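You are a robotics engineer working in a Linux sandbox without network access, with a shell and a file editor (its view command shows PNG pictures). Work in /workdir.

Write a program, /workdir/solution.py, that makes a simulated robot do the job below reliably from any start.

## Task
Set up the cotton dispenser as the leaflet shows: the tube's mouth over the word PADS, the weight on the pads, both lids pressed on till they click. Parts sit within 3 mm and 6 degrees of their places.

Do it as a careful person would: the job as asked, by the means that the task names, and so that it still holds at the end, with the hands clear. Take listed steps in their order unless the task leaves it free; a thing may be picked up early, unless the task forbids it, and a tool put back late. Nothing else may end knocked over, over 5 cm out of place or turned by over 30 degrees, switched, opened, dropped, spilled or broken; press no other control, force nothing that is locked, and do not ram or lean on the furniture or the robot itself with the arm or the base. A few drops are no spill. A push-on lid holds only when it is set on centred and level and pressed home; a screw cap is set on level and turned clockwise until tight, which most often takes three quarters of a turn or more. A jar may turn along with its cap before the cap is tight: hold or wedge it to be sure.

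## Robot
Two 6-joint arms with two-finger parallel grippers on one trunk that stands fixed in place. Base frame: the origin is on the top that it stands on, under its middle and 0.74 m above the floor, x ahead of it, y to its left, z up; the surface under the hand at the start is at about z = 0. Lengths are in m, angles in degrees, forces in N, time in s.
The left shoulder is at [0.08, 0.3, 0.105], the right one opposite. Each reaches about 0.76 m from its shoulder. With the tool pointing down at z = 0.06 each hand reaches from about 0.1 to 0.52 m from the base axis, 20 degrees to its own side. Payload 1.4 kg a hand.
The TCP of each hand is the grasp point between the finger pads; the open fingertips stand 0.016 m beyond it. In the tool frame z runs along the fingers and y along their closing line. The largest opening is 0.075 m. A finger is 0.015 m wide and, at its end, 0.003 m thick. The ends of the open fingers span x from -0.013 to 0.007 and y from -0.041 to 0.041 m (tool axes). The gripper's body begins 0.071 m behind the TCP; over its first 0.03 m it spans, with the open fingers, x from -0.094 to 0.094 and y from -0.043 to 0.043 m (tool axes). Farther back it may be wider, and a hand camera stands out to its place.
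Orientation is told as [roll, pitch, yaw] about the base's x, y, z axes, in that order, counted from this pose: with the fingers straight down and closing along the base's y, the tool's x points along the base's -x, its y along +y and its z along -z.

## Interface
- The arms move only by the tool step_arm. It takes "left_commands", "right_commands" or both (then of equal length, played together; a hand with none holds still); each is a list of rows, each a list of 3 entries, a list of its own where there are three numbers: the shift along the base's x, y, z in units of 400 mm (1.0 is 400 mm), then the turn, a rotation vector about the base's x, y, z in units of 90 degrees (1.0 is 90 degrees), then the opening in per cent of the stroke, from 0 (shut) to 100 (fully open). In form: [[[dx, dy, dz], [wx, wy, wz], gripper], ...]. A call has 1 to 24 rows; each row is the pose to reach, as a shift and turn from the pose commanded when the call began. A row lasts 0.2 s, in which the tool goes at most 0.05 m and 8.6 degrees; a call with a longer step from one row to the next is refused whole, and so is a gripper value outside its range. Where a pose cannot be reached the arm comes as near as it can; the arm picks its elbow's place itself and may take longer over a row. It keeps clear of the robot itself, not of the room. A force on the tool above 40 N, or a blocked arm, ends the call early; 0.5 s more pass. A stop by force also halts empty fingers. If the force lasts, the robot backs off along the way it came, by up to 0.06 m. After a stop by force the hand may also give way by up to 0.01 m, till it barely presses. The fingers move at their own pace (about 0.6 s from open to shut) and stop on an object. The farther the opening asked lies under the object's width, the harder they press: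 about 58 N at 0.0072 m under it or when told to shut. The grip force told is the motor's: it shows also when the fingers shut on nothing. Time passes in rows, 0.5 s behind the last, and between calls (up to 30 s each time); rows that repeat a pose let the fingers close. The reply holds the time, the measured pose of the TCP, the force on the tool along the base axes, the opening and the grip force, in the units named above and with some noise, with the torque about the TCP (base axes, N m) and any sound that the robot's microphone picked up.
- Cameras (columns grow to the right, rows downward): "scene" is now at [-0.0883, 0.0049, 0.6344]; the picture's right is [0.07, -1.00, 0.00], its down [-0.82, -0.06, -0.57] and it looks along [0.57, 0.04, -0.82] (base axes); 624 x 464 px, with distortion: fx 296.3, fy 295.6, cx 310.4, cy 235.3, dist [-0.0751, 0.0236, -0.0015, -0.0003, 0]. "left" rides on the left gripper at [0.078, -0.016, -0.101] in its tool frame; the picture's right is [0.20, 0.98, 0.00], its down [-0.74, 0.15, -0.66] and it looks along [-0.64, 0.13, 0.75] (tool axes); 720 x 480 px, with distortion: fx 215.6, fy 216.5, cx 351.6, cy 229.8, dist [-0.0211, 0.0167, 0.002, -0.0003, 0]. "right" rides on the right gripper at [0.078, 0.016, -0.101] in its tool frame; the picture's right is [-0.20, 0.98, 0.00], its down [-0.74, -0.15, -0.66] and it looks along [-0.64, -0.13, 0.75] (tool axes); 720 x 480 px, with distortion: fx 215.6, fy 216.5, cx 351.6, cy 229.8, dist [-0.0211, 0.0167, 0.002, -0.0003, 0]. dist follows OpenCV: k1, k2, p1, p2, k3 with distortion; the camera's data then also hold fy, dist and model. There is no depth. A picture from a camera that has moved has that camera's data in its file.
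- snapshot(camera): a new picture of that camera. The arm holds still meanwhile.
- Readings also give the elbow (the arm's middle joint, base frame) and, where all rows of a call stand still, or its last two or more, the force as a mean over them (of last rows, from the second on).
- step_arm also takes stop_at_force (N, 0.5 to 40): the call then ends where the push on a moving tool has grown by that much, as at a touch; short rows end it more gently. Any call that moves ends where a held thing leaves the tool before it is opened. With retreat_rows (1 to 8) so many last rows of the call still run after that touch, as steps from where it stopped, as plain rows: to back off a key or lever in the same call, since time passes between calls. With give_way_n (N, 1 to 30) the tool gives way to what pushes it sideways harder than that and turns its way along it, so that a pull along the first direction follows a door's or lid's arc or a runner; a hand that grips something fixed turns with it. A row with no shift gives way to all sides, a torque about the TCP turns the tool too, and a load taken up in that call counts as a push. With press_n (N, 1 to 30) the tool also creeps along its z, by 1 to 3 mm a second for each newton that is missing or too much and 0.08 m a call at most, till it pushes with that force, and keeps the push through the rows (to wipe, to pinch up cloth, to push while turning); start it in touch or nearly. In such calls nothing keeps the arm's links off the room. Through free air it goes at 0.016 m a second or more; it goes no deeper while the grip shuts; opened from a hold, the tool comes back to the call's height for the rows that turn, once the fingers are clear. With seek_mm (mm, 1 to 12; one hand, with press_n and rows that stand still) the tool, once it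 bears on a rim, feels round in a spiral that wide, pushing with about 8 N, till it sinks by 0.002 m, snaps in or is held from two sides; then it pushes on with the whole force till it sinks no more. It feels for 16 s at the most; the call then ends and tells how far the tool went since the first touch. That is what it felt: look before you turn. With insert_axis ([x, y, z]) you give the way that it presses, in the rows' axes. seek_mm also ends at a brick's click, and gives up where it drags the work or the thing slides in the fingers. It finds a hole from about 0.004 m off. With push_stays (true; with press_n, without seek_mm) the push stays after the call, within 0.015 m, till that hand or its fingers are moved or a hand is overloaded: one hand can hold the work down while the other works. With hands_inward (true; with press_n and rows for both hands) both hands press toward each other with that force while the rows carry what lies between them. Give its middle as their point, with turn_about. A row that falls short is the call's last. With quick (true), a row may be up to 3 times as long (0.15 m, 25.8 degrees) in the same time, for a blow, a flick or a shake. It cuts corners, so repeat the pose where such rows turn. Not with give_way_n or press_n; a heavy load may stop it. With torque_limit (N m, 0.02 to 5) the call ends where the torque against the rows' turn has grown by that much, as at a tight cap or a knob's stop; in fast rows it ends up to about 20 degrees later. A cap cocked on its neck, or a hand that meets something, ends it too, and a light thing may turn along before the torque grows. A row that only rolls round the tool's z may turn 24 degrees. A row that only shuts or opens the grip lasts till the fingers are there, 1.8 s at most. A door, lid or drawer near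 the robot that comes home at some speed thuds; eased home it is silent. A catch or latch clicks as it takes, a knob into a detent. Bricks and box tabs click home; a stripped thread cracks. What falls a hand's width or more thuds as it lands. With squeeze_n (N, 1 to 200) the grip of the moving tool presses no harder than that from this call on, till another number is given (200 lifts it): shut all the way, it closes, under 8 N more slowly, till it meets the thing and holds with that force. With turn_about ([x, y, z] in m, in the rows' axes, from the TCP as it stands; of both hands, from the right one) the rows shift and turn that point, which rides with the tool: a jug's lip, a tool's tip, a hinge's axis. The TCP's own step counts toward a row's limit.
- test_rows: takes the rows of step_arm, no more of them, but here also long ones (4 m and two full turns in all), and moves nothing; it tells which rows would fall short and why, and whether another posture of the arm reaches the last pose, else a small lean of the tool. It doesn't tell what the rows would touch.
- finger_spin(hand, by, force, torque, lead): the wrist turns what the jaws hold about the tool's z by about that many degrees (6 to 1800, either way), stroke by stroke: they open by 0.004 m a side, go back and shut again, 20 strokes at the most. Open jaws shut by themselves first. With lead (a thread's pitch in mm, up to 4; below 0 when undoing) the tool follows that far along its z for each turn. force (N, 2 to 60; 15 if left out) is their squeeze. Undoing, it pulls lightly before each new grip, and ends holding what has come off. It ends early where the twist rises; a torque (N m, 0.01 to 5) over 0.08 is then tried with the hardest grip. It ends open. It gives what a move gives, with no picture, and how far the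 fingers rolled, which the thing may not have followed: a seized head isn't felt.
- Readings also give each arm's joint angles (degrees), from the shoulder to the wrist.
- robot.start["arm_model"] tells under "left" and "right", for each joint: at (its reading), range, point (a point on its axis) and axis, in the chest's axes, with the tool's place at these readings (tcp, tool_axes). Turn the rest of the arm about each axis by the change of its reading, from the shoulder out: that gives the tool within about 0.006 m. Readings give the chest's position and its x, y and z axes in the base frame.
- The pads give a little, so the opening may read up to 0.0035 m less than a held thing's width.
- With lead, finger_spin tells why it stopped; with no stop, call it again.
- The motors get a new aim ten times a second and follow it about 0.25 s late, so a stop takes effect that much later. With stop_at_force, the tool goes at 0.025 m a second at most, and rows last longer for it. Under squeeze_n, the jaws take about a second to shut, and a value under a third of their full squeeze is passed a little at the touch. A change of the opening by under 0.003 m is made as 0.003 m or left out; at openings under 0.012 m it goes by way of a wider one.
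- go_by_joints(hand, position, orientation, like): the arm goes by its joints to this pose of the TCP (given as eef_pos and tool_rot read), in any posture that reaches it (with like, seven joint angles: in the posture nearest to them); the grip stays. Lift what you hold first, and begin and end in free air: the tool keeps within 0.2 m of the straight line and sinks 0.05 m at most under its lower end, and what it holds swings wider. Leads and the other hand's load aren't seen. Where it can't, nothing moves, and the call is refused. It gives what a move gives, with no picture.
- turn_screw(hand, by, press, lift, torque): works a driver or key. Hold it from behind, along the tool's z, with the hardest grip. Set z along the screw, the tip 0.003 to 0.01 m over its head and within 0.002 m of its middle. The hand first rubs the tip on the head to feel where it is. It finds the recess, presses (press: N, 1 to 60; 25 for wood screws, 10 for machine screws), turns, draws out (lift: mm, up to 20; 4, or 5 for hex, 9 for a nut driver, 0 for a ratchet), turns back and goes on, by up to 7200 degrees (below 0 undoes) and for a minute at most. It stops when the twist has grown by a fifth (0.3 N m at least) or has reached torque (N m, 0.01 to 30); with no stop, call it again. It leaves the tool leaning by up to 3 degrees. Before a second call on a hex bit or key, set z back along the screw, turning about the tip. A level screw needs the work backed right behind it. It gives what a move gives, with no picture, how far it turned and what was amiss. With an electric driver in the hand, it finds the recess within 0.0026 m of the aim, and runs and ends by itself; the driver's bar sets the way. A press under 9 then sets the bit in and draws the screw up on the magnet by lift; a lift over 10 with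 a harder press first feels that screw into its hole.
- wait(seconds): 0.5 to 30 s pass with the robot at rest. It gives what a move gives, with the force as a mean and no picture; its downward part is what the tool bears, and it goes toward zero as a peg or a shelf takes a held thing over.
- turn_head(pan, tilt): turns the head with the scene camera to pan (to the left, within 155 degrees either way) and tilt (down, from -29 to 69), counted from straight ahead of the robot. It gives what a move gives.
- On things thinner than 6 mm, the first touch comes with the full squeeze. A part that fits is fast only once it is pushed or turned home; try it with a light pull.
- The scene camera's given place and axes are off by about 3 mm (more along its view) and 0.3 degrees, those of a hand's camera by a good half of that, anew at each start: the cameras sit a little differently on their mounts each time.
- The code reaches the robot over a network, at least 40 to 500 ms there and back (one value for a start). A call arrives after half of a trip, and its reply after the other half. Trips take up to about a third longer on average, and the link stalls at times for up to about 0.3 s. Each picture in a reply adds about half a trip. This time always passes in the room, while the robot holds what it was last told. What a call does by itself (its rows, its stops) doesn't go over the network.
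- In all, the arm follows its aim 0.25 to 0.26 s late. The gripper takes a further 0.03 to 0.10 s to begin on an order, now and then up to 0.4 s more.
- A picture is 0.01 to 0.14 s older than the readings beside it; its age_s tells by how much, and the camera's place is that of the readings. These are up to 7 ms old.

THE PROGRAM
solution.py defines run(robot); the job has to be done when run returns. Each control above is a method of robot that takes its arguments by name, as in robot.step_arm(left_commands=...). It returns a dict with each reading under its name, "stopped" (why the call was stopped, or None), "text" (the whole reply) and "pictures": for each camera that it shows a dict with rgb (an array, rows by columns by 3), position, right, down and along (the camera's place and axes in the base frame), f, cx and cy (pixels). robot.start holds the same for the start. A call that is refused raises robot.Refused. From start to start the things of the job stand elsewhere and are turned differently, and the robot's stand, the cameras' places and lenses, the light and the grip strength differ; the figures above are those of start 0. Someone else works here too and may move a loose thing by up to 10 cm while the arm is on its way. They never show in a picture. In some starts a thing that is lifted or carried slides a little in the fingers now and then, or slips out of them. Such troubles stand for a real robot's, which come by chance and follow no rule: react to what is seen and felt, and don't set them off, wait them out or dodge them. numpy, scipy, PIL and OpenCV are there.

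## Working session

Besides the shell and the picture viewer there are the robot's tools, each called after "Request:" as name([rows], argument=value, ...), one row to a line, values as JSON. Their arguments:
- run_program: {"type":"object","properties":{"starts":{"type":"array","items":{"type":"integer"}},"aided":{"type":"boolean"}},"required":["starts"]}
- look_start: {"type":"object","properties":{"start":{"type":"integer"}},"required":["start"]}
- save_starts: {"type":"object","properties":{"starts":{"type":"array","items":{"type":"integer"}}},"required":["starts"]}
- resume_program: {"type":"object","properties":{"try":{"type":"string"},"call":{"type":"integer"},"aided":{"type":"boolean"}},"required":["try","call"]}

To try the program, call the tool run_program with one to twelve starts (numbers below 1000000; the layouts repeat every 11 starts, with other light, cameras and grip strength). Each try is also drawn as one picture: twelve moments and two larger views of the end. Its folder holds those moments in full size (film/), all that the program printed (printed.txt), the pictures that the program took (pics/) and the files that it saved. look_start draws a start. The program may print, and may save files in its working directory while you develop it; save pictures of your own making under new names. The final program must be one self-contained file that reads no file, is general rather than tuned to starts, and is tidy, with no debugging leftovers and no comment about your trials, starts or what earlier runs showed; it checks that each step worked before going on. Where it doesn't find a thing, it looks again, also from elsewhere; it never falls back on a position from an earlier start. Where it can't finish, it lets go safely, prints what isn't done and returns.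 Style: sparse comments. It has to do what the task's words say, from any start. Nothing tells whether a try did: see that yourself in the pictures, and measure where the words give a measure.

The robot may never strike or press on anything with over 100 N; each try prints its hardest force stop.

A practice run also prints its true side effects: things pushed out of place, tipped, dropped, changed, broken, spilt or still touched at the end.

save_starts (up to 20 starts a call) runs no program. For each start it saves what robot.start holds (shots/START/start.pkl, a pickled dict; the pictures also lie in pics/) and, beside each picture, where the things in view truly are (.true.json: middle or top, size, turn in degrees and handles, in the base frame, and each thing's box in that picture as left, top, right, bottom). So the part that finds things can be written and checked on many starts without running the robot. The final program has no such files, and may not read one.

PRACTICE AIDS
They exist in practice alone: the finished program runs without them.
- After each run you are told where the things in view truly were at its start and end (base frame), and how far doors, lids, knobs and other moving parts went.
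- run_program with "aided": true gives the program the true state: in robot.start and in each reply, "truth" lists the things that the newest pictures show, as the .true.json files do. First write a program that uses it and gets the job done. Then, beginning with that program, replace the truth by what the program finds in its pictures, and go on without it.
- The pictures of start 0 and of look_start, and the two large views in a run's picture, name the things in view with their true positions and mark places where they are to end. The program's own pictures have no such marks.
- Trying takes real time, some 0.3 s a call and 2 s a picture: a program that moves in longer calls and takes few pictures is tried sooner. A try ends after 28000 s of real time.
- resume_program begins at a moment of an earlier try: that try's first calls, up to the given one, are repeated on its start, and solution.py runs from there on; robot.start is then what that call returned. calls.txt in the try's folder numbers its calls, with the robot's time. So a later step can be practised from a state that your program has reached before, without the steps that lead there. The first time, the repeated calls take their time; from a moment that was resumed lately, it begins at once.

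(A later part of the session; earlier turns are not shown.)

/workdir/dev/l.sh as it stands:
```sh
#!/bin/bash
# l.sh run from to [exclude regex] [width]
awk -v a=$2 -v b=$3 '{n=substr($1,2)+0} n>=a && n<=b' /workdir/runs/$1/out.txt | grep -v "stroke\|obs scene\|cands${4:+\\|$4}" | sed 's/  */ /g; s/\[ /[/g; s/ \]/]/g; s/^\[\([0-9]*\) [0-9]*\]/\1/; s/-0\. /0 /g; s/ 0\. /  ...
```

Request:
run_program(starts=[40,41,42,43,44,45,46,47,48,49,50], aided=true)

```text
start 40: the program ran to its end; ended at 537 s after 318 calls; force stops 0; side effects: none; picture: runs/030_start40/film.png
truly, at the start (base frame, m): dispenser block middle [0.26, 0.273, 0.014], turned -98.0 degrees; pad tube middle [0.423, 0.445, 0.059], turned -75.0 degrees; cotton pad stack middle [0.443, 0.526, 0.033], turned -89.0 degrees; steel weight middle [0.136, 0.383, 0.012], turned -62.0 degrees; square bud jar middle [0.377, 0.034, 0.044], turned -82.0 degrees; cotton bud sheaf middle [0.157, -0.078, 0.037], turned -119.0 degrees; toner bottle middle [0.365, -0.134, 0.053], turned -108.0 degrees; round bamboo lid middle [0.231, 0.459, 0.014], turned -114.0 degrees; square bamboo lid middle [0.12, 0.003, 0.014], turned -80.0 degrees; wipe drawer middle [0.395, -0.222, 0.015], turned -89.0 degrees; green unit frame middle [0.338, -0.405, 0.059], turned -90.0 degrees; wipe drawer middle [0.235, -0.31, 0.015], turned -88.0 degrees; wipe drawer middle [0.24, -0.22, 0.015], turned -92.0 degrees; drawer unit leaflet middle [0.549, -0.495, 0.133], turned -90.0 degrees
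truly, at the end (base frame, m): dispenser block middle [0.26, 0.273, 0.014], turned -98.0 degrees; pad tube middle [0.268, 0.336, 0.073], turned -98.0 degrees; cotton pad stack middle [0.269, 0.335, 0.065], turned -110.0 degrees; steel weight middle [0.268, 0.335, 0.109], turned -128.0 degrees; square bud jar middle [0.259, 0.268, 0.058], turned -7.0 degrees; cotton bud sheaf middle [0.258, 0.267, 0.056], turned 0.0 degrees; toner bottle middle [0.251, 0.207, 0.067], turned -98.0 degrees; round bamboo lid middle [0.268, 0.336, 0.139], turned -145.0 degrees; square bamboo lid middle [0.259, 0.268, 0.109], turned -7.0 degrees

start 41: the program ran to its end; ended at 737 s after 379 calls; force stops 0; side effects: none; picture: runs/030_start41/film.png
truly, at the start (base frame, m): dispenser block middle [0.297, 0.122, 0.014], turned -59.0 degrees; pad tube middle [0.36, 0.294, 0.059], turned -78.0 degrees; cotton pad stack middle [0.325, 0.404, 0.033], turned -63.0 degrees; steel weight middle [0.256, 0.283, 0.012], turned -93.0 degrees; square bud jar middle [0.472, -0.101, 0.044], turned -97.0 degrees; cotton bud sheaf middle [0.314, -0.282, 0.037], turned -113.0 degrees; toner bottle middle [0.454, -0.233, 0.053], turned -85.0 degrees; round bamboo lid middle [0.166, 0.307, 0.014], turned -82.0 degrees; square bamboo lid middle [0.333, -0.173, 0.014], turned -52.0 degrees; wipe drawer middle [0.445, -0.372, 0.015], turned -89.0 degrees; wipe drawer middle [0.29, -0.37, 0.015], turned -92.0 degrees; dispenser leaflet middle [0.556, 0.182, 0.133], turned -89.0 degrees; wipe drawer middle [0.285, -0.46, 0.015], turned -88.0 degrees; green unit frame middle [0.388, -0.555, 0.059], turned -90.0 degrees; drawer unit leaflet middle [0.599, -0.645, 0.133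], turned -90.0 degrees
truly, at the end (base frame, m): dispenser block middle [0.297, 0.122, 0.014], turned -59.0 degrees; pad tube middle [0.265, 0.175, 0.073], turned -60.0 degrees; cotton pad stack middle [0.266, 0.174, 0.065], turned 177.0 degrees; steel weight middle [0.265, 0.176, 0.109], turned -130.0 degrees; square bud jar middle [0.3, 0.117, 0.058], turned 31.0 degrees; cotton bud sheaf middle [0.3, 0.119, 0.056], turned -25.0 degrees; toner bottle middle [0.331, 0.066, 0.067], turned -61.0 degrees; round bamboo lid middle [0.265, 0.175, 0.139], turned -164.0 degrees; square bamboo lid middle [0.3, 0.117, 0.109], turned -59.0 degrees

start 42: the program ran to its end; ended at 1010 s after 532 calls; force stops 0; side effects: none; picture: runs/030_start42/film.png
truly, at the start (base frame, m): dispenser block middle [0.39, 0.106, 0.014], turned -81.0 degrees; pad tube middle [0.459, 0.312, 0.059], turned -52.0 degrees; cotton pad stack middle [0.269, 0.415, 0.033], turned -114.0 degrees; steel weight middle [0.206, 0.197, 0.012], turned -128.0 degrees; square bud jar middle [0.424, -0.131, 0.044], turned -115.0 degrees; cotton bud sheaf middle [0.198, -0.226, 0.037], turned -75.0 degrees; toner bottle middle [0.448, -0.254, 0.053], turned -83.0 degrees; round bamboo lid middle [0.162, 0.31, 0.014], turned -76.0 degrees; square bamboo lid middle [0.255, -0.121, 0.014], turned -101.0 degrees; wipe drawer middle [0.445, -0.372, 0.015], turned -89.0 degrees; wipe drawer middle [0.29, -0.37, 0.015], turned -92.0 degrees; wipe drawer middle [0.285, -0.46, 0.015], turned -88.0 degrees; green unit frame middle [0.388, -0.555, 0.059], turned -90.0 degrees; dispenser leaflet middle [0.594, 0.025, 0.133], turned -88.0 degrees; drawer unit leaflet middle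 [0.599, -0.645, 0.133], turned -90.0 degrees
truly, at the end (base frame, m): dispenser block middle [0.39, 0.106, 0.014], turned -81.0 degrees; pad tube middle [0.381, 0.168, 0.073], turned -82.0 degrees; cotton pad stack middle [0.379, 0.168, 0.065], turned 135.0 degrees; steel weight middle [0.382, 0.168, 0.109], turned -134.0 degrees; square bud jar middle [0.391, 0.1, 0.058], turned -80.0 degrees; cotton bud sheaf middle [0.391, 0.099, 0.056], turned 2.0 degrees; toner bottle middle [0.4, 0.04, 0.067], turned -83.0 degrees; round bamboo lid middle [0.381, 0.168, 0.139], turned -156.0 degrees; square bamboo lid middle [0.391, 0.1, 0.109], turned 10.0 degrees
Setback: the jar does not go into the block.
Setback: the jar does not go into the block.

start 43: the program ran to its end; ended at 688 s after 361 calls; force stops 0; side effects: none; picture: runs/030_start43/film.png
truly, at the start (base frame, m): dispenser block middle [0.282, 0.125, 0.014], turned -93.0 degrees; pad tube middle [0.407, 0.309, 0.059], turned -85.0 degrees; cotton pad stack middle [0.415, 0.411, 0.033], turned -81.0 degrees; steel weight middle [0.205, 0.303, 0.012], turned -117.0 degrees; square bud jar middle [0.344, -0.14, 0.044], turned -95.0 degrees; cotton bud sheaf middle [0.145, -0.234, 0.037], turned -104.0 degrees; toner bottle middle [0.359, -0.217, 0.053], turned -65.0 degrees; round bamboo lid middle [0.217, 0.417, 0.014], turned -52.0 degrees; square bamboo lid middle [0.199, -0.135, 0.014], turned -54.0 degrees; wipe drawer middle [0.395, -0.322, 0.015], turned -89.0 degrees; wipe drawer middle [0.24, -0.32, 0.015], turned -92.0 degrees; wipe drawer middle [0.235, -0.41, 0.015], turned -88.0 degrees; green unit frame middle [0.338, -0.505, 0.059], turned -90.0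 degrees; dispenser leaflet middle [0.525, 0.03, 0.133], turned -97.0 degrees; drawer unit leaflet middle [0.549, -0.595, 0.133], turned -90.0 degrees
truly, at the end (base frame, m): dispenser block middle [0.282, 0.125, 0.014], turned -93.0 degrees; pad tube middle [0.285, 0.187, 0.073], turned -94.0 degrees; cotton pad stack middle [0.285, 0.187, 0.065], turned -130.0 degrees; steel weight middle [0.286, 0.187, 0.109], turned 179.0 degrees; square bud jar middle [0.282, 0.119, 0.058], turned -2.0 degrees; cotton bud sheaf middle [0.282, 0.118, 0.056], turned -61.0 degrees; toner bottle middle [0.278, 0.059, 0.067], turned -94.0 degrees; round bamboo lid middle [0.285, 0.187, 0.139], turned -138.0 degrees; square bamboo lid middle [0.282, 0.119, 0.109], turned -2.0 degrees

start 44: the program ran to its end; ended at 599 s after 326 calls; force stops 0; side effects: none; picture: runs/030_start44/film.png
truly, at the start (base frame, m): dispenser block middle [0.355, 0.114, 0.014], turned -121.0 degrees; pad tube middle [0.324, 0.285, 0.059], turned -24.0 degrees; cotton pad stack middle [0.234, 0.347, 0.033], turned -112.0 degrees; steel weight middle [0.168, 0.183, 0.012], turned -74.0 degrees; square bud jar middle [0.499, -0.148, 0.044], turned -88.0 degrees; cotton bud sheaf middle [0.426, -0.297, 0.037], turned -82.0 degrees; toner bottle middle [0.511, -0.257, 0.053], turned -64.0 degrees; round bamboo lid middle [0.158, 0.347, 0.014], turned -84.0 degrees; square bamboo lid middle [0.207, -0.197, 0.014], turned -89.0 degrees; wipe drawer middle [0.445, -0.372, 0.015], turned -89.0 degrees; wipe drawer middle [0.29, -0.37, 0.015], turned -92.0 degrees; wipe drawer middle [0.285, -0.46, 0.015], turned -88.0 degrees; dispenser leaflet middle [0.595, 0.116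, 0.133], turned -93.0 degrees; green unit frame middle [0.388, -0.555, 0.059], turned -90.0 degrees; drawer unit leaflet middle [0.599, -0.645, 0.133], turned -90.0 degrees
truly, at the end (base frame, m): dispenser block middle [0.355, 0.114, 0.014], turned -121.0 degrees; pad tube middle [0.386, 0.167, 0.073], turned -121.0 degrees; cotton pad stack middle [0.386, 0.166, 0.065], turned -165.0 degrees; steel weight middle [0.386, 0.166, 0.109], turned -75.0 degrees; square bud jar middle [0.352, 0.109, 0.058], turned -30.0 degrees; cotton bud sheaf middle [0.35, 0.109, 0.056], turned -27.0 degrees; toner bottle middle [0.321, 0.057, 0.067], turned -122.0 degrees; round bamboo lid middle [0.386, 0.167, 0.139], turned 170.0 degrees; square bamboo lid middle [0.352, 0.109, 0.109], turned -30.0 degrees

start 45: the program ran to its end; ended at 646 s after 306 calls; force stops 0; side effects: none; picture: runs/030_start45/film.png
truly, at the start (base frame, m): dispenser block middle [0.371, 0.115, 0.014], turned -105.0 degrees; pad tube middle [0.374, 0.288, 0.059], turned -59.0 degrees; cotton pad stack middle [0.482, 0.385, 0.033], turned -92.0 degrees; steel weight middle [0.252, 0.285, 0.012], turned -95.0 degrees; square bud jar middle [0.465, -0.215, 0.044], turned -93.0 degrees; cotton bud sheaf middle [0.341, -0.254, 0.037], turned -84.0 degrees; toner bottle middle [0.519, -0.291, 0.053], turned -71.0 degrees; round bamboo lid middle [0.244, 0.366, 0.014], turned -123.0 degrees; square bamboo lid middle [0.211, -0.216, 0.014], turned -116.0 degrees; wipe drawer middle [0.445, -0.372, 0.015], turned -89.0 degrees; wipe drawer middle [0.29, -0.37, 0.015], turned -92.0 degrees; wipe drawer middle [0.285, -0.46, 0.015], turned -88.0 degrees; green unit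 frame middle [0.388, -0.555, 0.059], turned -90.0 degrees; dispenser leaflet middle [0.58, 0.046, 0.133], turned -93.0 degrees; drawer unit leaflet middle [0.599, -0.645, 0.133], turned -90.0 degrees
truly, at the end (base frame, m): dispenser block middle [0.371, 0.115, 0.014], turned -105.0 degrees; pad tube middle [0.387, 0.175, 0.073], turned -105.0 degrees; cotton pad stack middle [0.386, 0.174, 0.065], turned -121.0 degrees; steel weight middle [0.387, 0.176, 0.109], turned -124.0 degrees; square bud jar middle [0.369, 0.109, 0.058], turned -14.0 degrees; cotton bud sheaf middle [0.368, 0.108, 0.056], turned -37.0 degrees; toner bottle middle [0.355, 0.051, 0.067], turned -106.0 degrees; round bamboo lid middle [0.387, 0.175, 0.139], turned -175.0 degrees; square bamboo lid middle [0.369, 0.109, 0.109], turned -14.0 degrees

start 46: the program ran to its end; ended at 747 s after 412 calls; force stops 0; side effects: none; picture: runs/030_start46/film.png
truly, at the start (base frame, m): dispenser block middle [0.321, 0.108, 0.014], turned -58.0 degrees; pad tube middle [0.283, 0.283, 0.059], turned -20.0 degrees; cotton pad stack middle [0.27, 0.399, 0.033], turned -83.0 degrees; steel weight middle [0.18, 0.232, 0.012], turned -78.0 degrees; square bud jar middle [0.403, -0.173, 0.044], turned -67.0 degrees; cotton bud sheaf middle [0.342, -0.294, 0.037], turned -120.0 degrees; toner bottle middle [0.454, -0.24, 0.053], turned -91.0 degrees; round bamboo lid middle [0.182, 0.365, 0.014], turned -102.0 degrees; square bamboo lid middle [0.172, -0.106, 0.014], turned -106.0 degrees; wipe drawer middle [0.445, -0.372, 0.015], turned -89.0 degrees; wipe drawer middle [0.29, -0.37, 0.015], turned -92.0 degrees; wipe drawer middle [0.285, -0.46, 0.015], turned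 -88.0 degrees; green unit frame middle [0.388, -0.555, 0.059], turned -90.0 degrees; dispenser leaflet middle [0.582, 0.02, 0.133], turned -90.0 degrees; drawer unit leaflet middle [0.599, -0.645, 0.133], turned -90.0 degrees
truly, at the end (base frame, m): dispenser block middle [0.321, 0.108, 0.014], turned -58.0 degrees; pad tube middle [0.289, 0.161, 0.073], turned -57.0 degrees; cotton pad stack middle [0.289, 0.16, 0.065], turned -114.0 degrees; steel weight middle [0.29, 0.16, 0.109], turned -106.0 degrees; square bud jar middle [0.325, 0.103, 0.058], turned 32.0 degrees; cotton bud sheaf middle [0.325, 0.102, 0.056], turned -27.0 degrees; toner bottle middle [0.356, 0.051, 0.067], turned -59.0 degrees; round bamboo lid middle [0.289, 0.161, 0.139], turned 170.0 degrees; square bamboo lid middle [0.325, 0.103, 0.109], turned 32.0 degrees
Setback: the pad stack is not where it was.

start 47: the program ran to its end; ended at 598 s after 308 calls; force stops 0; side effects: none; picture: runs/030_start47/film.png
truly, at the start (base frame, m): dispenser block middle [0.342, 0.216, 0.014], turned -88.0 degrees; pad tube middle [0.39, 0.401, 0.059], turned -28.0 degrees; cotton pad stack middle [0.475, 0.393, 0.033], turned -104.0 degrees; steel weight middle [0.186, 0.322, 0.012], turned -54.0 degrees; square bud jar middle [0.358, -0.143, 0.044], turned -87.0 degrees; cotton bud sheaf middle [0.236, -0.147, 0.037], turned -112.0 degrees; toner bottle middle [0.483, -0.199, 0.053], turned -84.0 degrees; square bamboo lid middle [0.25, 0.011, 0.014], turned -84.0 degrees; wipe drawer middle [0.445, -0.272, 0.015], turned -89.0 degrees; wipe drawer middle [0.29, -0.27, 0.015], turned -92.0 degrees; wipe drawer middle [0.285, -0.36, 0.015], turned -88.0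 degrees; green unit frame middle [0.388, -0.455, 0.059], turned -90.0 degrees; dispenser leaflet middle [0.548, 0.113, 0.133], turned -85.0 degrees; drawer unit leaflet middle [0.599, -0.545, 0.133], turned -90.0 degrees
truly, at the end (base frame, m): dispenser block middle [0.342, 0.216, 0.014], turned -88.0 degrees; pad tube middle [0.34, 0.278, 0.073], turned -88.0 degrees; cotton pad stack middle [0.339, 0.278, 0.065], turned -169.0 degrees; steel weight middle [0.341, 0.277, 0.109], turned -105.0 degrees; square bud jar middle [0.343, 0.21, 0.058], turned -88.0 degrees; cotton bud sheaf middle [0.342, 0.21, 0.056], turned -66.0 degrees; toner bottle middle [0.344, 0.15, 0.067], turned -88.0 degrees; round bamboo lid middle [0.34, 0.278, 0.139], turned -158.0 degrees; square bamboo lid middle [0.343, 0.21, 0.109], turned 2.0 degrees

start 48: the program ran to its end; ended at 549 s after 309 calls; force stops 0; side effects: none; picture: runs/030_start48/film.png
truly, at the start (base frame, m): dispenser block middle [0.376, 0.125, 0.014], turned -66.0 degrees; pad tube middle [0.397, 0.295, 0.059], turned -47.0 degrees; cotton pad stack middle [0.335, 0.408, 0.033], turned -104.0 degrees; steel weight middle [0.178, 0.172, 0.012], turned -69.0 degrees; square bud jar middle [0.392, -0.145, 0.044], turned -131.0 degrees; cotton bud sheaf middle [0.263, -0.163, 0.037], turned -111.0 degrees; toner bottle middle [0.442, -0.278, 0.053], turned -95.0 degrees; round bamboo lid middle [0.252, 0.294, 0.014], turned -105.0 degrees; square bamboo lid middle [0.161, -0.125, 0.014], turned -91.0 degrees; wipe drawer middle [0.445, -0.372, 0.015], turned -89.0 degrees; wipe drawer middle [0.29, -0.37, 0.015], turned -92.0 degrees; wipe drawer middle [0.285, -0.46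, 0.015], turned -88.0 degrees; dispenser leaflet middle [0.587, 0.097, 0.133], turned -91.0 degrees; green unit frame middle [0.388, -0.555, 0.059], turned -90.0 degrees; drawer unit leaflet middle [0.599, -0.645, 0.133], turned -90.0 degrees
truly, at the end (base frame, m): dispenser block middle [0.376, 0.125, 0.014], turned -66.0 degrees; pad tube middle [0.35, 0.182, 0.073], turned -66.0 degrees; cotton pad stack middle [0.351, 0.181, 0.065], turned -134.0 degrees; steel weight middle [0.35, 0.182, 0.109], turned -59.0 degrees; square bud jar middle [0.379, 0.119, 0.058], turned -66.0 degrees; cotton bud sheaf middle [0.379, 0.121, 0.056], turned -64.0 degrees; toner bottle middle [0.402, 0.065, 0.067], turned -67.0 degrees; round bamboo lid middle [0.35, 0.182, 0.139], turned -140.0 degrees; square bamboo lid middle [0.379, 0.119, 0.109], turned 25.0 degrees

start 49: the program ran to its end; ended at 818 s after 423 calls; force stops 0; side effects: none; picture: runs/030_start49/film.png
truly, at the start (base frame, m): dispenser block middle [0.335, 0.129, 0.014], turned -97.0 degrees; pad tube middle [0.359, 0.29, 0.059], turned -52.0 degrees; cotton pad stack middle [0.271, 0.336, 0.033], turned -90.0 degrees; steel weight middle [0.164, 0.279, 0.012], turned -51.0 degrees; square bud jar middle [0.344, -0.148, 0.044], turned -88.0 degrees; cotton bud sheaf middle [0.357, -0.246, 0.037], turned -96.0 degrees; toner bottle middle [0.442, -0.249, 0.053], turned -63.0 degrees; square bamboo lid middle [0.142, -0.063, 0.014], turned -90.0 degrees; wipe drawer middle [0.395, -0.372, 0.015], turned -89.0 degrees; wipe drawer middle [0.24, -0.37, 0.015], turned -92.0 degrees; wipe drawer middle [0.235, -0.46, 0.015], turned -88.0 degrees; green unit frame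 middle [0.338, -0.555, 0.059], turned -90.0 degrees; dispenser leaflet middle [0.529, 0.033, 0.133], turned -93.0 degrees; drawer unit leaflet middle [0.549, -0.645, 0.133], turned -90.0 degrees
truly, at the end (base frame, m): dispenser block middle [0.335, 0.129, 0.014], turned -97.0 degrees; pad tube middle [0.342, 0.19, 0.073], turned -98.0 degrees; cotton pad stack middle [0.343, 0.189, 0.065], turned -128.0 degrees; steel weight middle [0.343, 0.189, 0.109], turned -103.0 degrees; square bud jar middle [0.335, 0.122, 0.058], turned -6.0 degrees; cotton bud sheaf middle [0.334, 0.122, 0.056], turned -41.0 degrees; toner bottle middle [0.327, 0.063, 0.067], turned -97.0 degrees; round bamboo lid middle [0.342, 0.19, 0.139], turned -127.0 degrees; square bamboo lid middle [0.335, 0.122, 0.109], turned -6.0 degrees
Setback: the left arm was stopped (stopped in row 10 (left hand): the held thing left the tool; the commanded pose is now the measured one).
Setback: the left arm was stopped (stopped in row 8 (left hand): the held thing left the tool; the commanded pose is now the measured one).
Setback: the round lid is not where it was.

start 50: the program ran to its end; ended at 612 s after 350 calls; force stops 0; side effects: none; picture: runs/030_start50/film.png
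truly, at the start (base frame, m): dispenser block middle [0.386, 0.102, 0.014], turned -98.0 degrees; pad tube middle [0.376, 0.277, 0.059], turned -47.0 degrees; cotton pad stack middle [0.339, 0.415, 0.033], turned -74.0 degrees; steel weight middle [0.177, 0.238, 0.012], turned -91.0 degrees; square bud jar middle [0.385, -0.144, 0.044], turned -80.0 degrees; cotton bud sheaf middle [0.416, -0.295, 0.037], turned -59.0 degrees; toner bottle middle [0.505, -0.193, 0.053], turned -54.0 degrees; round bamboo lid middle [0.232, 0.362, 0.014], turned -112.0 degrees; square bamboo lid middle [0.28, -0.154, 0.014], turned -54.0 degrees; wipe drawer middle [0.445, -0.372, 0.015], turned -89.0 degrees; wipe drawer middle [0.29, -0.37, 0.015], turned -92.0 degrees; wipe drawer middle [0.285, -0.46, 0.015], turned -88.0 degrees; green unit frame middle [0.388, -0.555, 0.059], turned -90.0 degrees; dispenser leaflet middle [0.581, 0.127, 0.133], turned -91.0 degrees; drawer unit leaflet middle [0.599, -0.645, 0.133], turned -90.0 degrees
truly, at the end (base frame, m): dispenser block middle [0.386, 0.102, 0.014], turned -98.0 degrees; pad tube middle [0.394, 0.163, 0.073], turned -99.0 degrees; cotton pad stack middle [0.396, 0.163, 0.065], turned 172.0 degrees; steel weight middle [0.394, 0.162, 0.109], turned -122.0 degrees; square bud jar middle [0.385, 0.096, 0.058], turned -7.0 degrees; cotton bud sheaf middle [0.385, 0.096, 0.056], turned 3.0 degrees; toner bottle middle [0.377, 0.037, 0.067], turned -100.0 degrees; round bamboo lid middle [0.394, 0.163, 0.139], turned 179.0 degrees; square bamboo lid middle [0.385, 0.096, 0.109], turned -7.0 degrees
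Setback: the jar is not where it was.
```

```bash
cd /workdir; for s in 41 42 46 49 50; do echo "--- $s"; grep "TROUBLE step\|!! moved\|== set_down\|END\|heard: [^s]" runs/030_start$s/out.txt | cut -c1-120; done; n=$(grep -m1 "== insert jar" runs/030_start42/out.txt | cut -c2-4); dev/l.sh 030_start42 $n $((n+48)) "toner\|lid\|bud\|grip (0.07" 135 | head -50
```

```text
--- 41
[163 356] == set_down round lid real 634s
[379 737] END real 1147s
--- 42
[138 284] == set_down round lid real 536s
[275 531] TROUBLE step the jar does not go into the block
[278 536] == set_down jar real 888s
[355 679] TROUBLE step the jar does not go into the block
[358 684] == set_down jar real 1098s
[532 1010] END real 1531s
--- 46
[93 197] !! moved pad stack [0.27, 0.399, 0.033] [0.285, 0.321, 0.033] tilt 0 yaw -83.0 -79.0
[94 197] TROUBLE step the pad stack is not where it was
[412 747] END real 1213s
--- 49
[108 227] == set_down weight real 485s
[110 230] TROUBLE step the left arm was stopped (stopped in row 10 (left hand): the held thing left the tool; the comman
[137 290] TROUBLE step the left arm was stopped (stopped in row 8 (left hand): the held thing left the tool; the command
[200 418] !! moved round lid [0.192, 0.398, 0.014] [0.269, 0.392, 0.014] tilt 0 yaw -87.0 -89.0
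[201 418] TROUBLE step the round lid is not where it was
[423 818] END real 1345s
--- 50
[175 325] TROUBLE step the jar is not where it was
[350 612] END real 1013s
205 follow right to [16. 11. 6. -44. 30. 44.] miss [-0.01 0.8 -0.05 0.25 0.03 0.04] mm [-0.4 -0.1 -5.3] F [2.2 0.4 -0.3]
205 == insert jar real 684s
207 follow right to [43. 44. -42. -25. 33. 51.] miss [0.17 0.47 -0.25 0.21 -0.39 -0.31] mm [-0.5 0.3 -3.3] F [-0.3 0.1 -1.8]
208 obs right block True q0.80 s3 n60 d [-1.7 1.4 1. 0.5 0.3 0.2] err [-0.1 -2.4 0.1] -0.5
208 obs right jar True q0.31 s0 n77 q0.32 s1 n78 d [-0.3 0.4 -0.1 0 0.2 -0.8] err [-0.8 -0.9 -0.5] -0.3
209 follow right to [43. 43. -39. -27. 33. 52.] miss [0.07 0.78 -0.99 0.8 -0.12 0.22] mm [0. 0.4 -2.3] F [1.4 2.4 0.]
214 trim [1.77 -0.17 -3.78 0.79 -0.47 -0.21] -> [0.23 0.11 -3.67 1.29 -0.04 0.15]
215 obs right block True q0.77 s2 n64 d [-1.8 1.5 0.4 0.2 0 0.2] err [-0.2 -2.4 0.1] -0.5
215 obs right jar True q0.34 s1 n78 q0.34 s1 n78 d [0.1 0.1 -0.2 -0.1 0 -0.2] err [-0.3 -0.4 -0.2] 0.0
223 trim [-1.09 1. -2.75 1.54 -0.06 0.53] -> [0.41 -0.25 -1.23 1.15 -0.17 0.29]
224 obs right block True q0.76 s1 n63 d [0.4 -0.2 0.2 0 0 -0.] err [-0.2 -2.4 0.1] -0.5
224 obs right jar True q0.35 s0 n77 q0.35 s0 n78 d [0 0.1 0 0 0.1 0.] err [-0.7 -0.4 -0.8] -0.7
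225 follow right to [43. 43. -38. -28. 34. 52.] miss [0.14 0.29 -0.4 -0.07 -0.15 -0.01] mm [0.5 1.6 -0.3] F [-2.6 -0.1 -1.6]
227 trim [-0.25 -1.17 -5.17 0.37 -0.22 -0.07] -> [0.12 -0.38 -4.85 0.64 -0.13 -0.07]
228 obs right block True q0.75 s3 n64 d [0.7 -0.3 0.3 0 -0.1 -0.] err [-0.2 -2.4 0.1] -0.5
228 obs right jar True q0.29 s0 n78 q0.38 s5 n87 d [0 4.3 -3.2 2.1 0.1 2.] err [-0.1 1.6 -3.3] 1.7
229 follow right to [43. 44. -41. -25. 31. 51.] miss [-0.08 0.63 -0.79 0.54 -0.21 0.15] mm [1.5 -0.5 -1.9] F [-2.2 -2.5 -2.1]
237 trim [-0.52 1.24 -3.38 0.49 -0.49 -0.13] -> [-1.41 -0.52 -4.48 0.2 -0.33 0.1]
238 obs right block True q0.70 s2 n73 d [-1.1 0 -0.1 0.1 0.1 0.1] err [-0.2 -2.4 0.1] -0.5
238 obs right jar True q0.31 s0 n85 q0.34 s0 n84 d [0.1 -0.1 0 -0.2 -0.1 -0.2] err [0.1 1.4 -3.6] 1.3
239 trim [-2.36 -0.48 -4.37 0.52 -0.21 0.21] -> [0.23 0.01 -0.39 0.41 -0.32 -0.35]
240 bow 0.66 push 0 moved [0.04 0.64 -0.09 -0.03 -0.02 -0.07] F [-0.7 -1.4 -0.7]
240 lower rest [-0.69 -0.09 -0.17 -0.76 0.7 0.31]
241 follow right to [43. 41. -35. -30. 32. 50.] miss [0.03 -0.58 -0.91 0.89 0.08 -0.04] mm [-0.7 0 9.1] F [3.8 2.6 3.6]
242 bow 1.20 push 0 moved [-0.04 0.07 -0.04 -0.05 0.12 -0.06] F [-2.8 -2.1 -0.6]
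243 bow 1.38 push 0 moved [-0.01 0.03 -0.07 0.05 0 0.01] F [2.1 2.4 2.8]
244 bow 1.65 push 0 moved [0.03 0.03 0 -0.05 -0.01 -0.04] F [-5.8 -5. -2.7]
244 lower rest [-0.26 1.41 8.93 0.57 -0.25 0.02]
245 follow right to [43. 42. -40. -26. 32. 50.] miss [0. 0 0.88 -0.34 -0.01 -0.03] mm [-1. -0.9 -4.5] F [-1.6 -1.6 -2.8]
247 follow right to [43. 44. -44. -23. 32. 50.] miss [0.02 0.35 -0.12 0.26 0.27 -0.07] mm [-1.1 0.2 -2.4] F [-1.9 -1.1 -1.6]
248 obs right block True q0.81 s1 n66 d [-0.5 0.7 0.3 0.1 0.1 0.1] err [-0.2 -2.4 0.1] -0.5
248 obs right jar True q0.32 s0 n84 q0.36 s1 n83 d [0. -0.1 0 -0.1 0 -0.1] err [-0.1 2. -4.4] 1.5
249 follow right to [43. 43. -40. -26. 32. 50.] miss [0. 0.18 -0.34 -0.02 0.04 -0.1] mm [0.7 0.9 0.4] F [0.2 0.5 -1.]
249 trim [0.04 -0.5 -6.29 0.31 -0.47 0.05] -> [0.04 -0.5 -6.29 0.31 -0.47 0.05]
250 obs right block True q0.77 s1 n65 d [0.3 -0.3 0.1 0.1 0 0.] err [-0.2 -2.4 0.1] -0.5
250 obs right jar True q0.34 s0 n86 q0.35 s0 n84 d [0. 0 0 -0.1 0 0.] err [-0.2 1.7 -4.1] 1.5
251 trim [0.23 -0.74 -5.85 0.48 -0.48 0.] -> [0.03 -0.26 -5.77 0.55 -0.55 0.43]
252 obs right block True q0.77 s1 n65 d [-0.2 0.1 0.2 0 0. -0.] err [-0.2 -2.4 0.1] -0.5
252 obs right jar True q0.35 s0 n86 q0.36 s0 n86 d [0. 0 -0.1 0 0 0.] err [-0.2 2.6 -4.1] 1.3
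252 trim [0.23 -0.53 -5.83 0.64 -0.55 0.24] -> [0.23 -0.53 -5.83 0.64 -0.55 0.24]
253 bow 1.28 push 0 moved [0.11 0.98 0.42 -0.41 -0.03 -0.15] F [0.8 0.2 -1.8]
253 lower rest [-1.16 0.81 -0.31 -0.91 0.87 -0.27]
```

```bash
cd /workdir && ls && wc -l src/*.py && ls dev && ls runs | tail -20
```

```text
dev
pics
runs
shots
solution.py
src
start0
tab.py
v
  110 src/a_geom.py
  123 src/b_shape.py
  117 src/c_parts.py
  227 src/d_view.py
  114 src/e_kin.py
  121 src/f_world.py
  133 src/g_arm.py
  184 src/h_sight.py
  236 src/i_plan.py
   60 src/j_hands.py
  151 src/k_scout.py
  244 src/l_job.py
 1820 total
a1.py
a2.py
a3.py
a4.py
a5.py
a6.py
a7.py
audit.py
b1.py
b2.py
b3.py
b4.py
b5.py
ba.pkl
base.py
build.sh
cal.py
crops.py
e1.py
e2.py
e3.py
e4.py
e5.py
e6.py
e7.py
ed.py
f1.py
f2.py
f3.py
f4.py
f5.py
f6.py
f7.py
f8.py
fd.py
fd_021.pkl
g1.py
g2.py
g3.py
g4.py
geo.py
l.sh
layer.py
lib0.py
lib1.py
mont.py
o.py
o2.py
o3.py
o4.py
o5.py
p1.py
p2.py
p3.py
p4.py
par.py
q1.py
q2.py
q3.py
q4.py
rb.py
s1.py
s2.py
s3.py
s4.py
smoke.py
x1.py
x2.py
x3.py
029_start43
029_start44
029_start45
029_start46
029_start47
029_start48
029_start49
029_start50
029_start51
030_start40
030_start41
030_start42
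030_start43
030_start44
030_start45
030_start46
030_start47
030_start48
030_start49
030_start50
```

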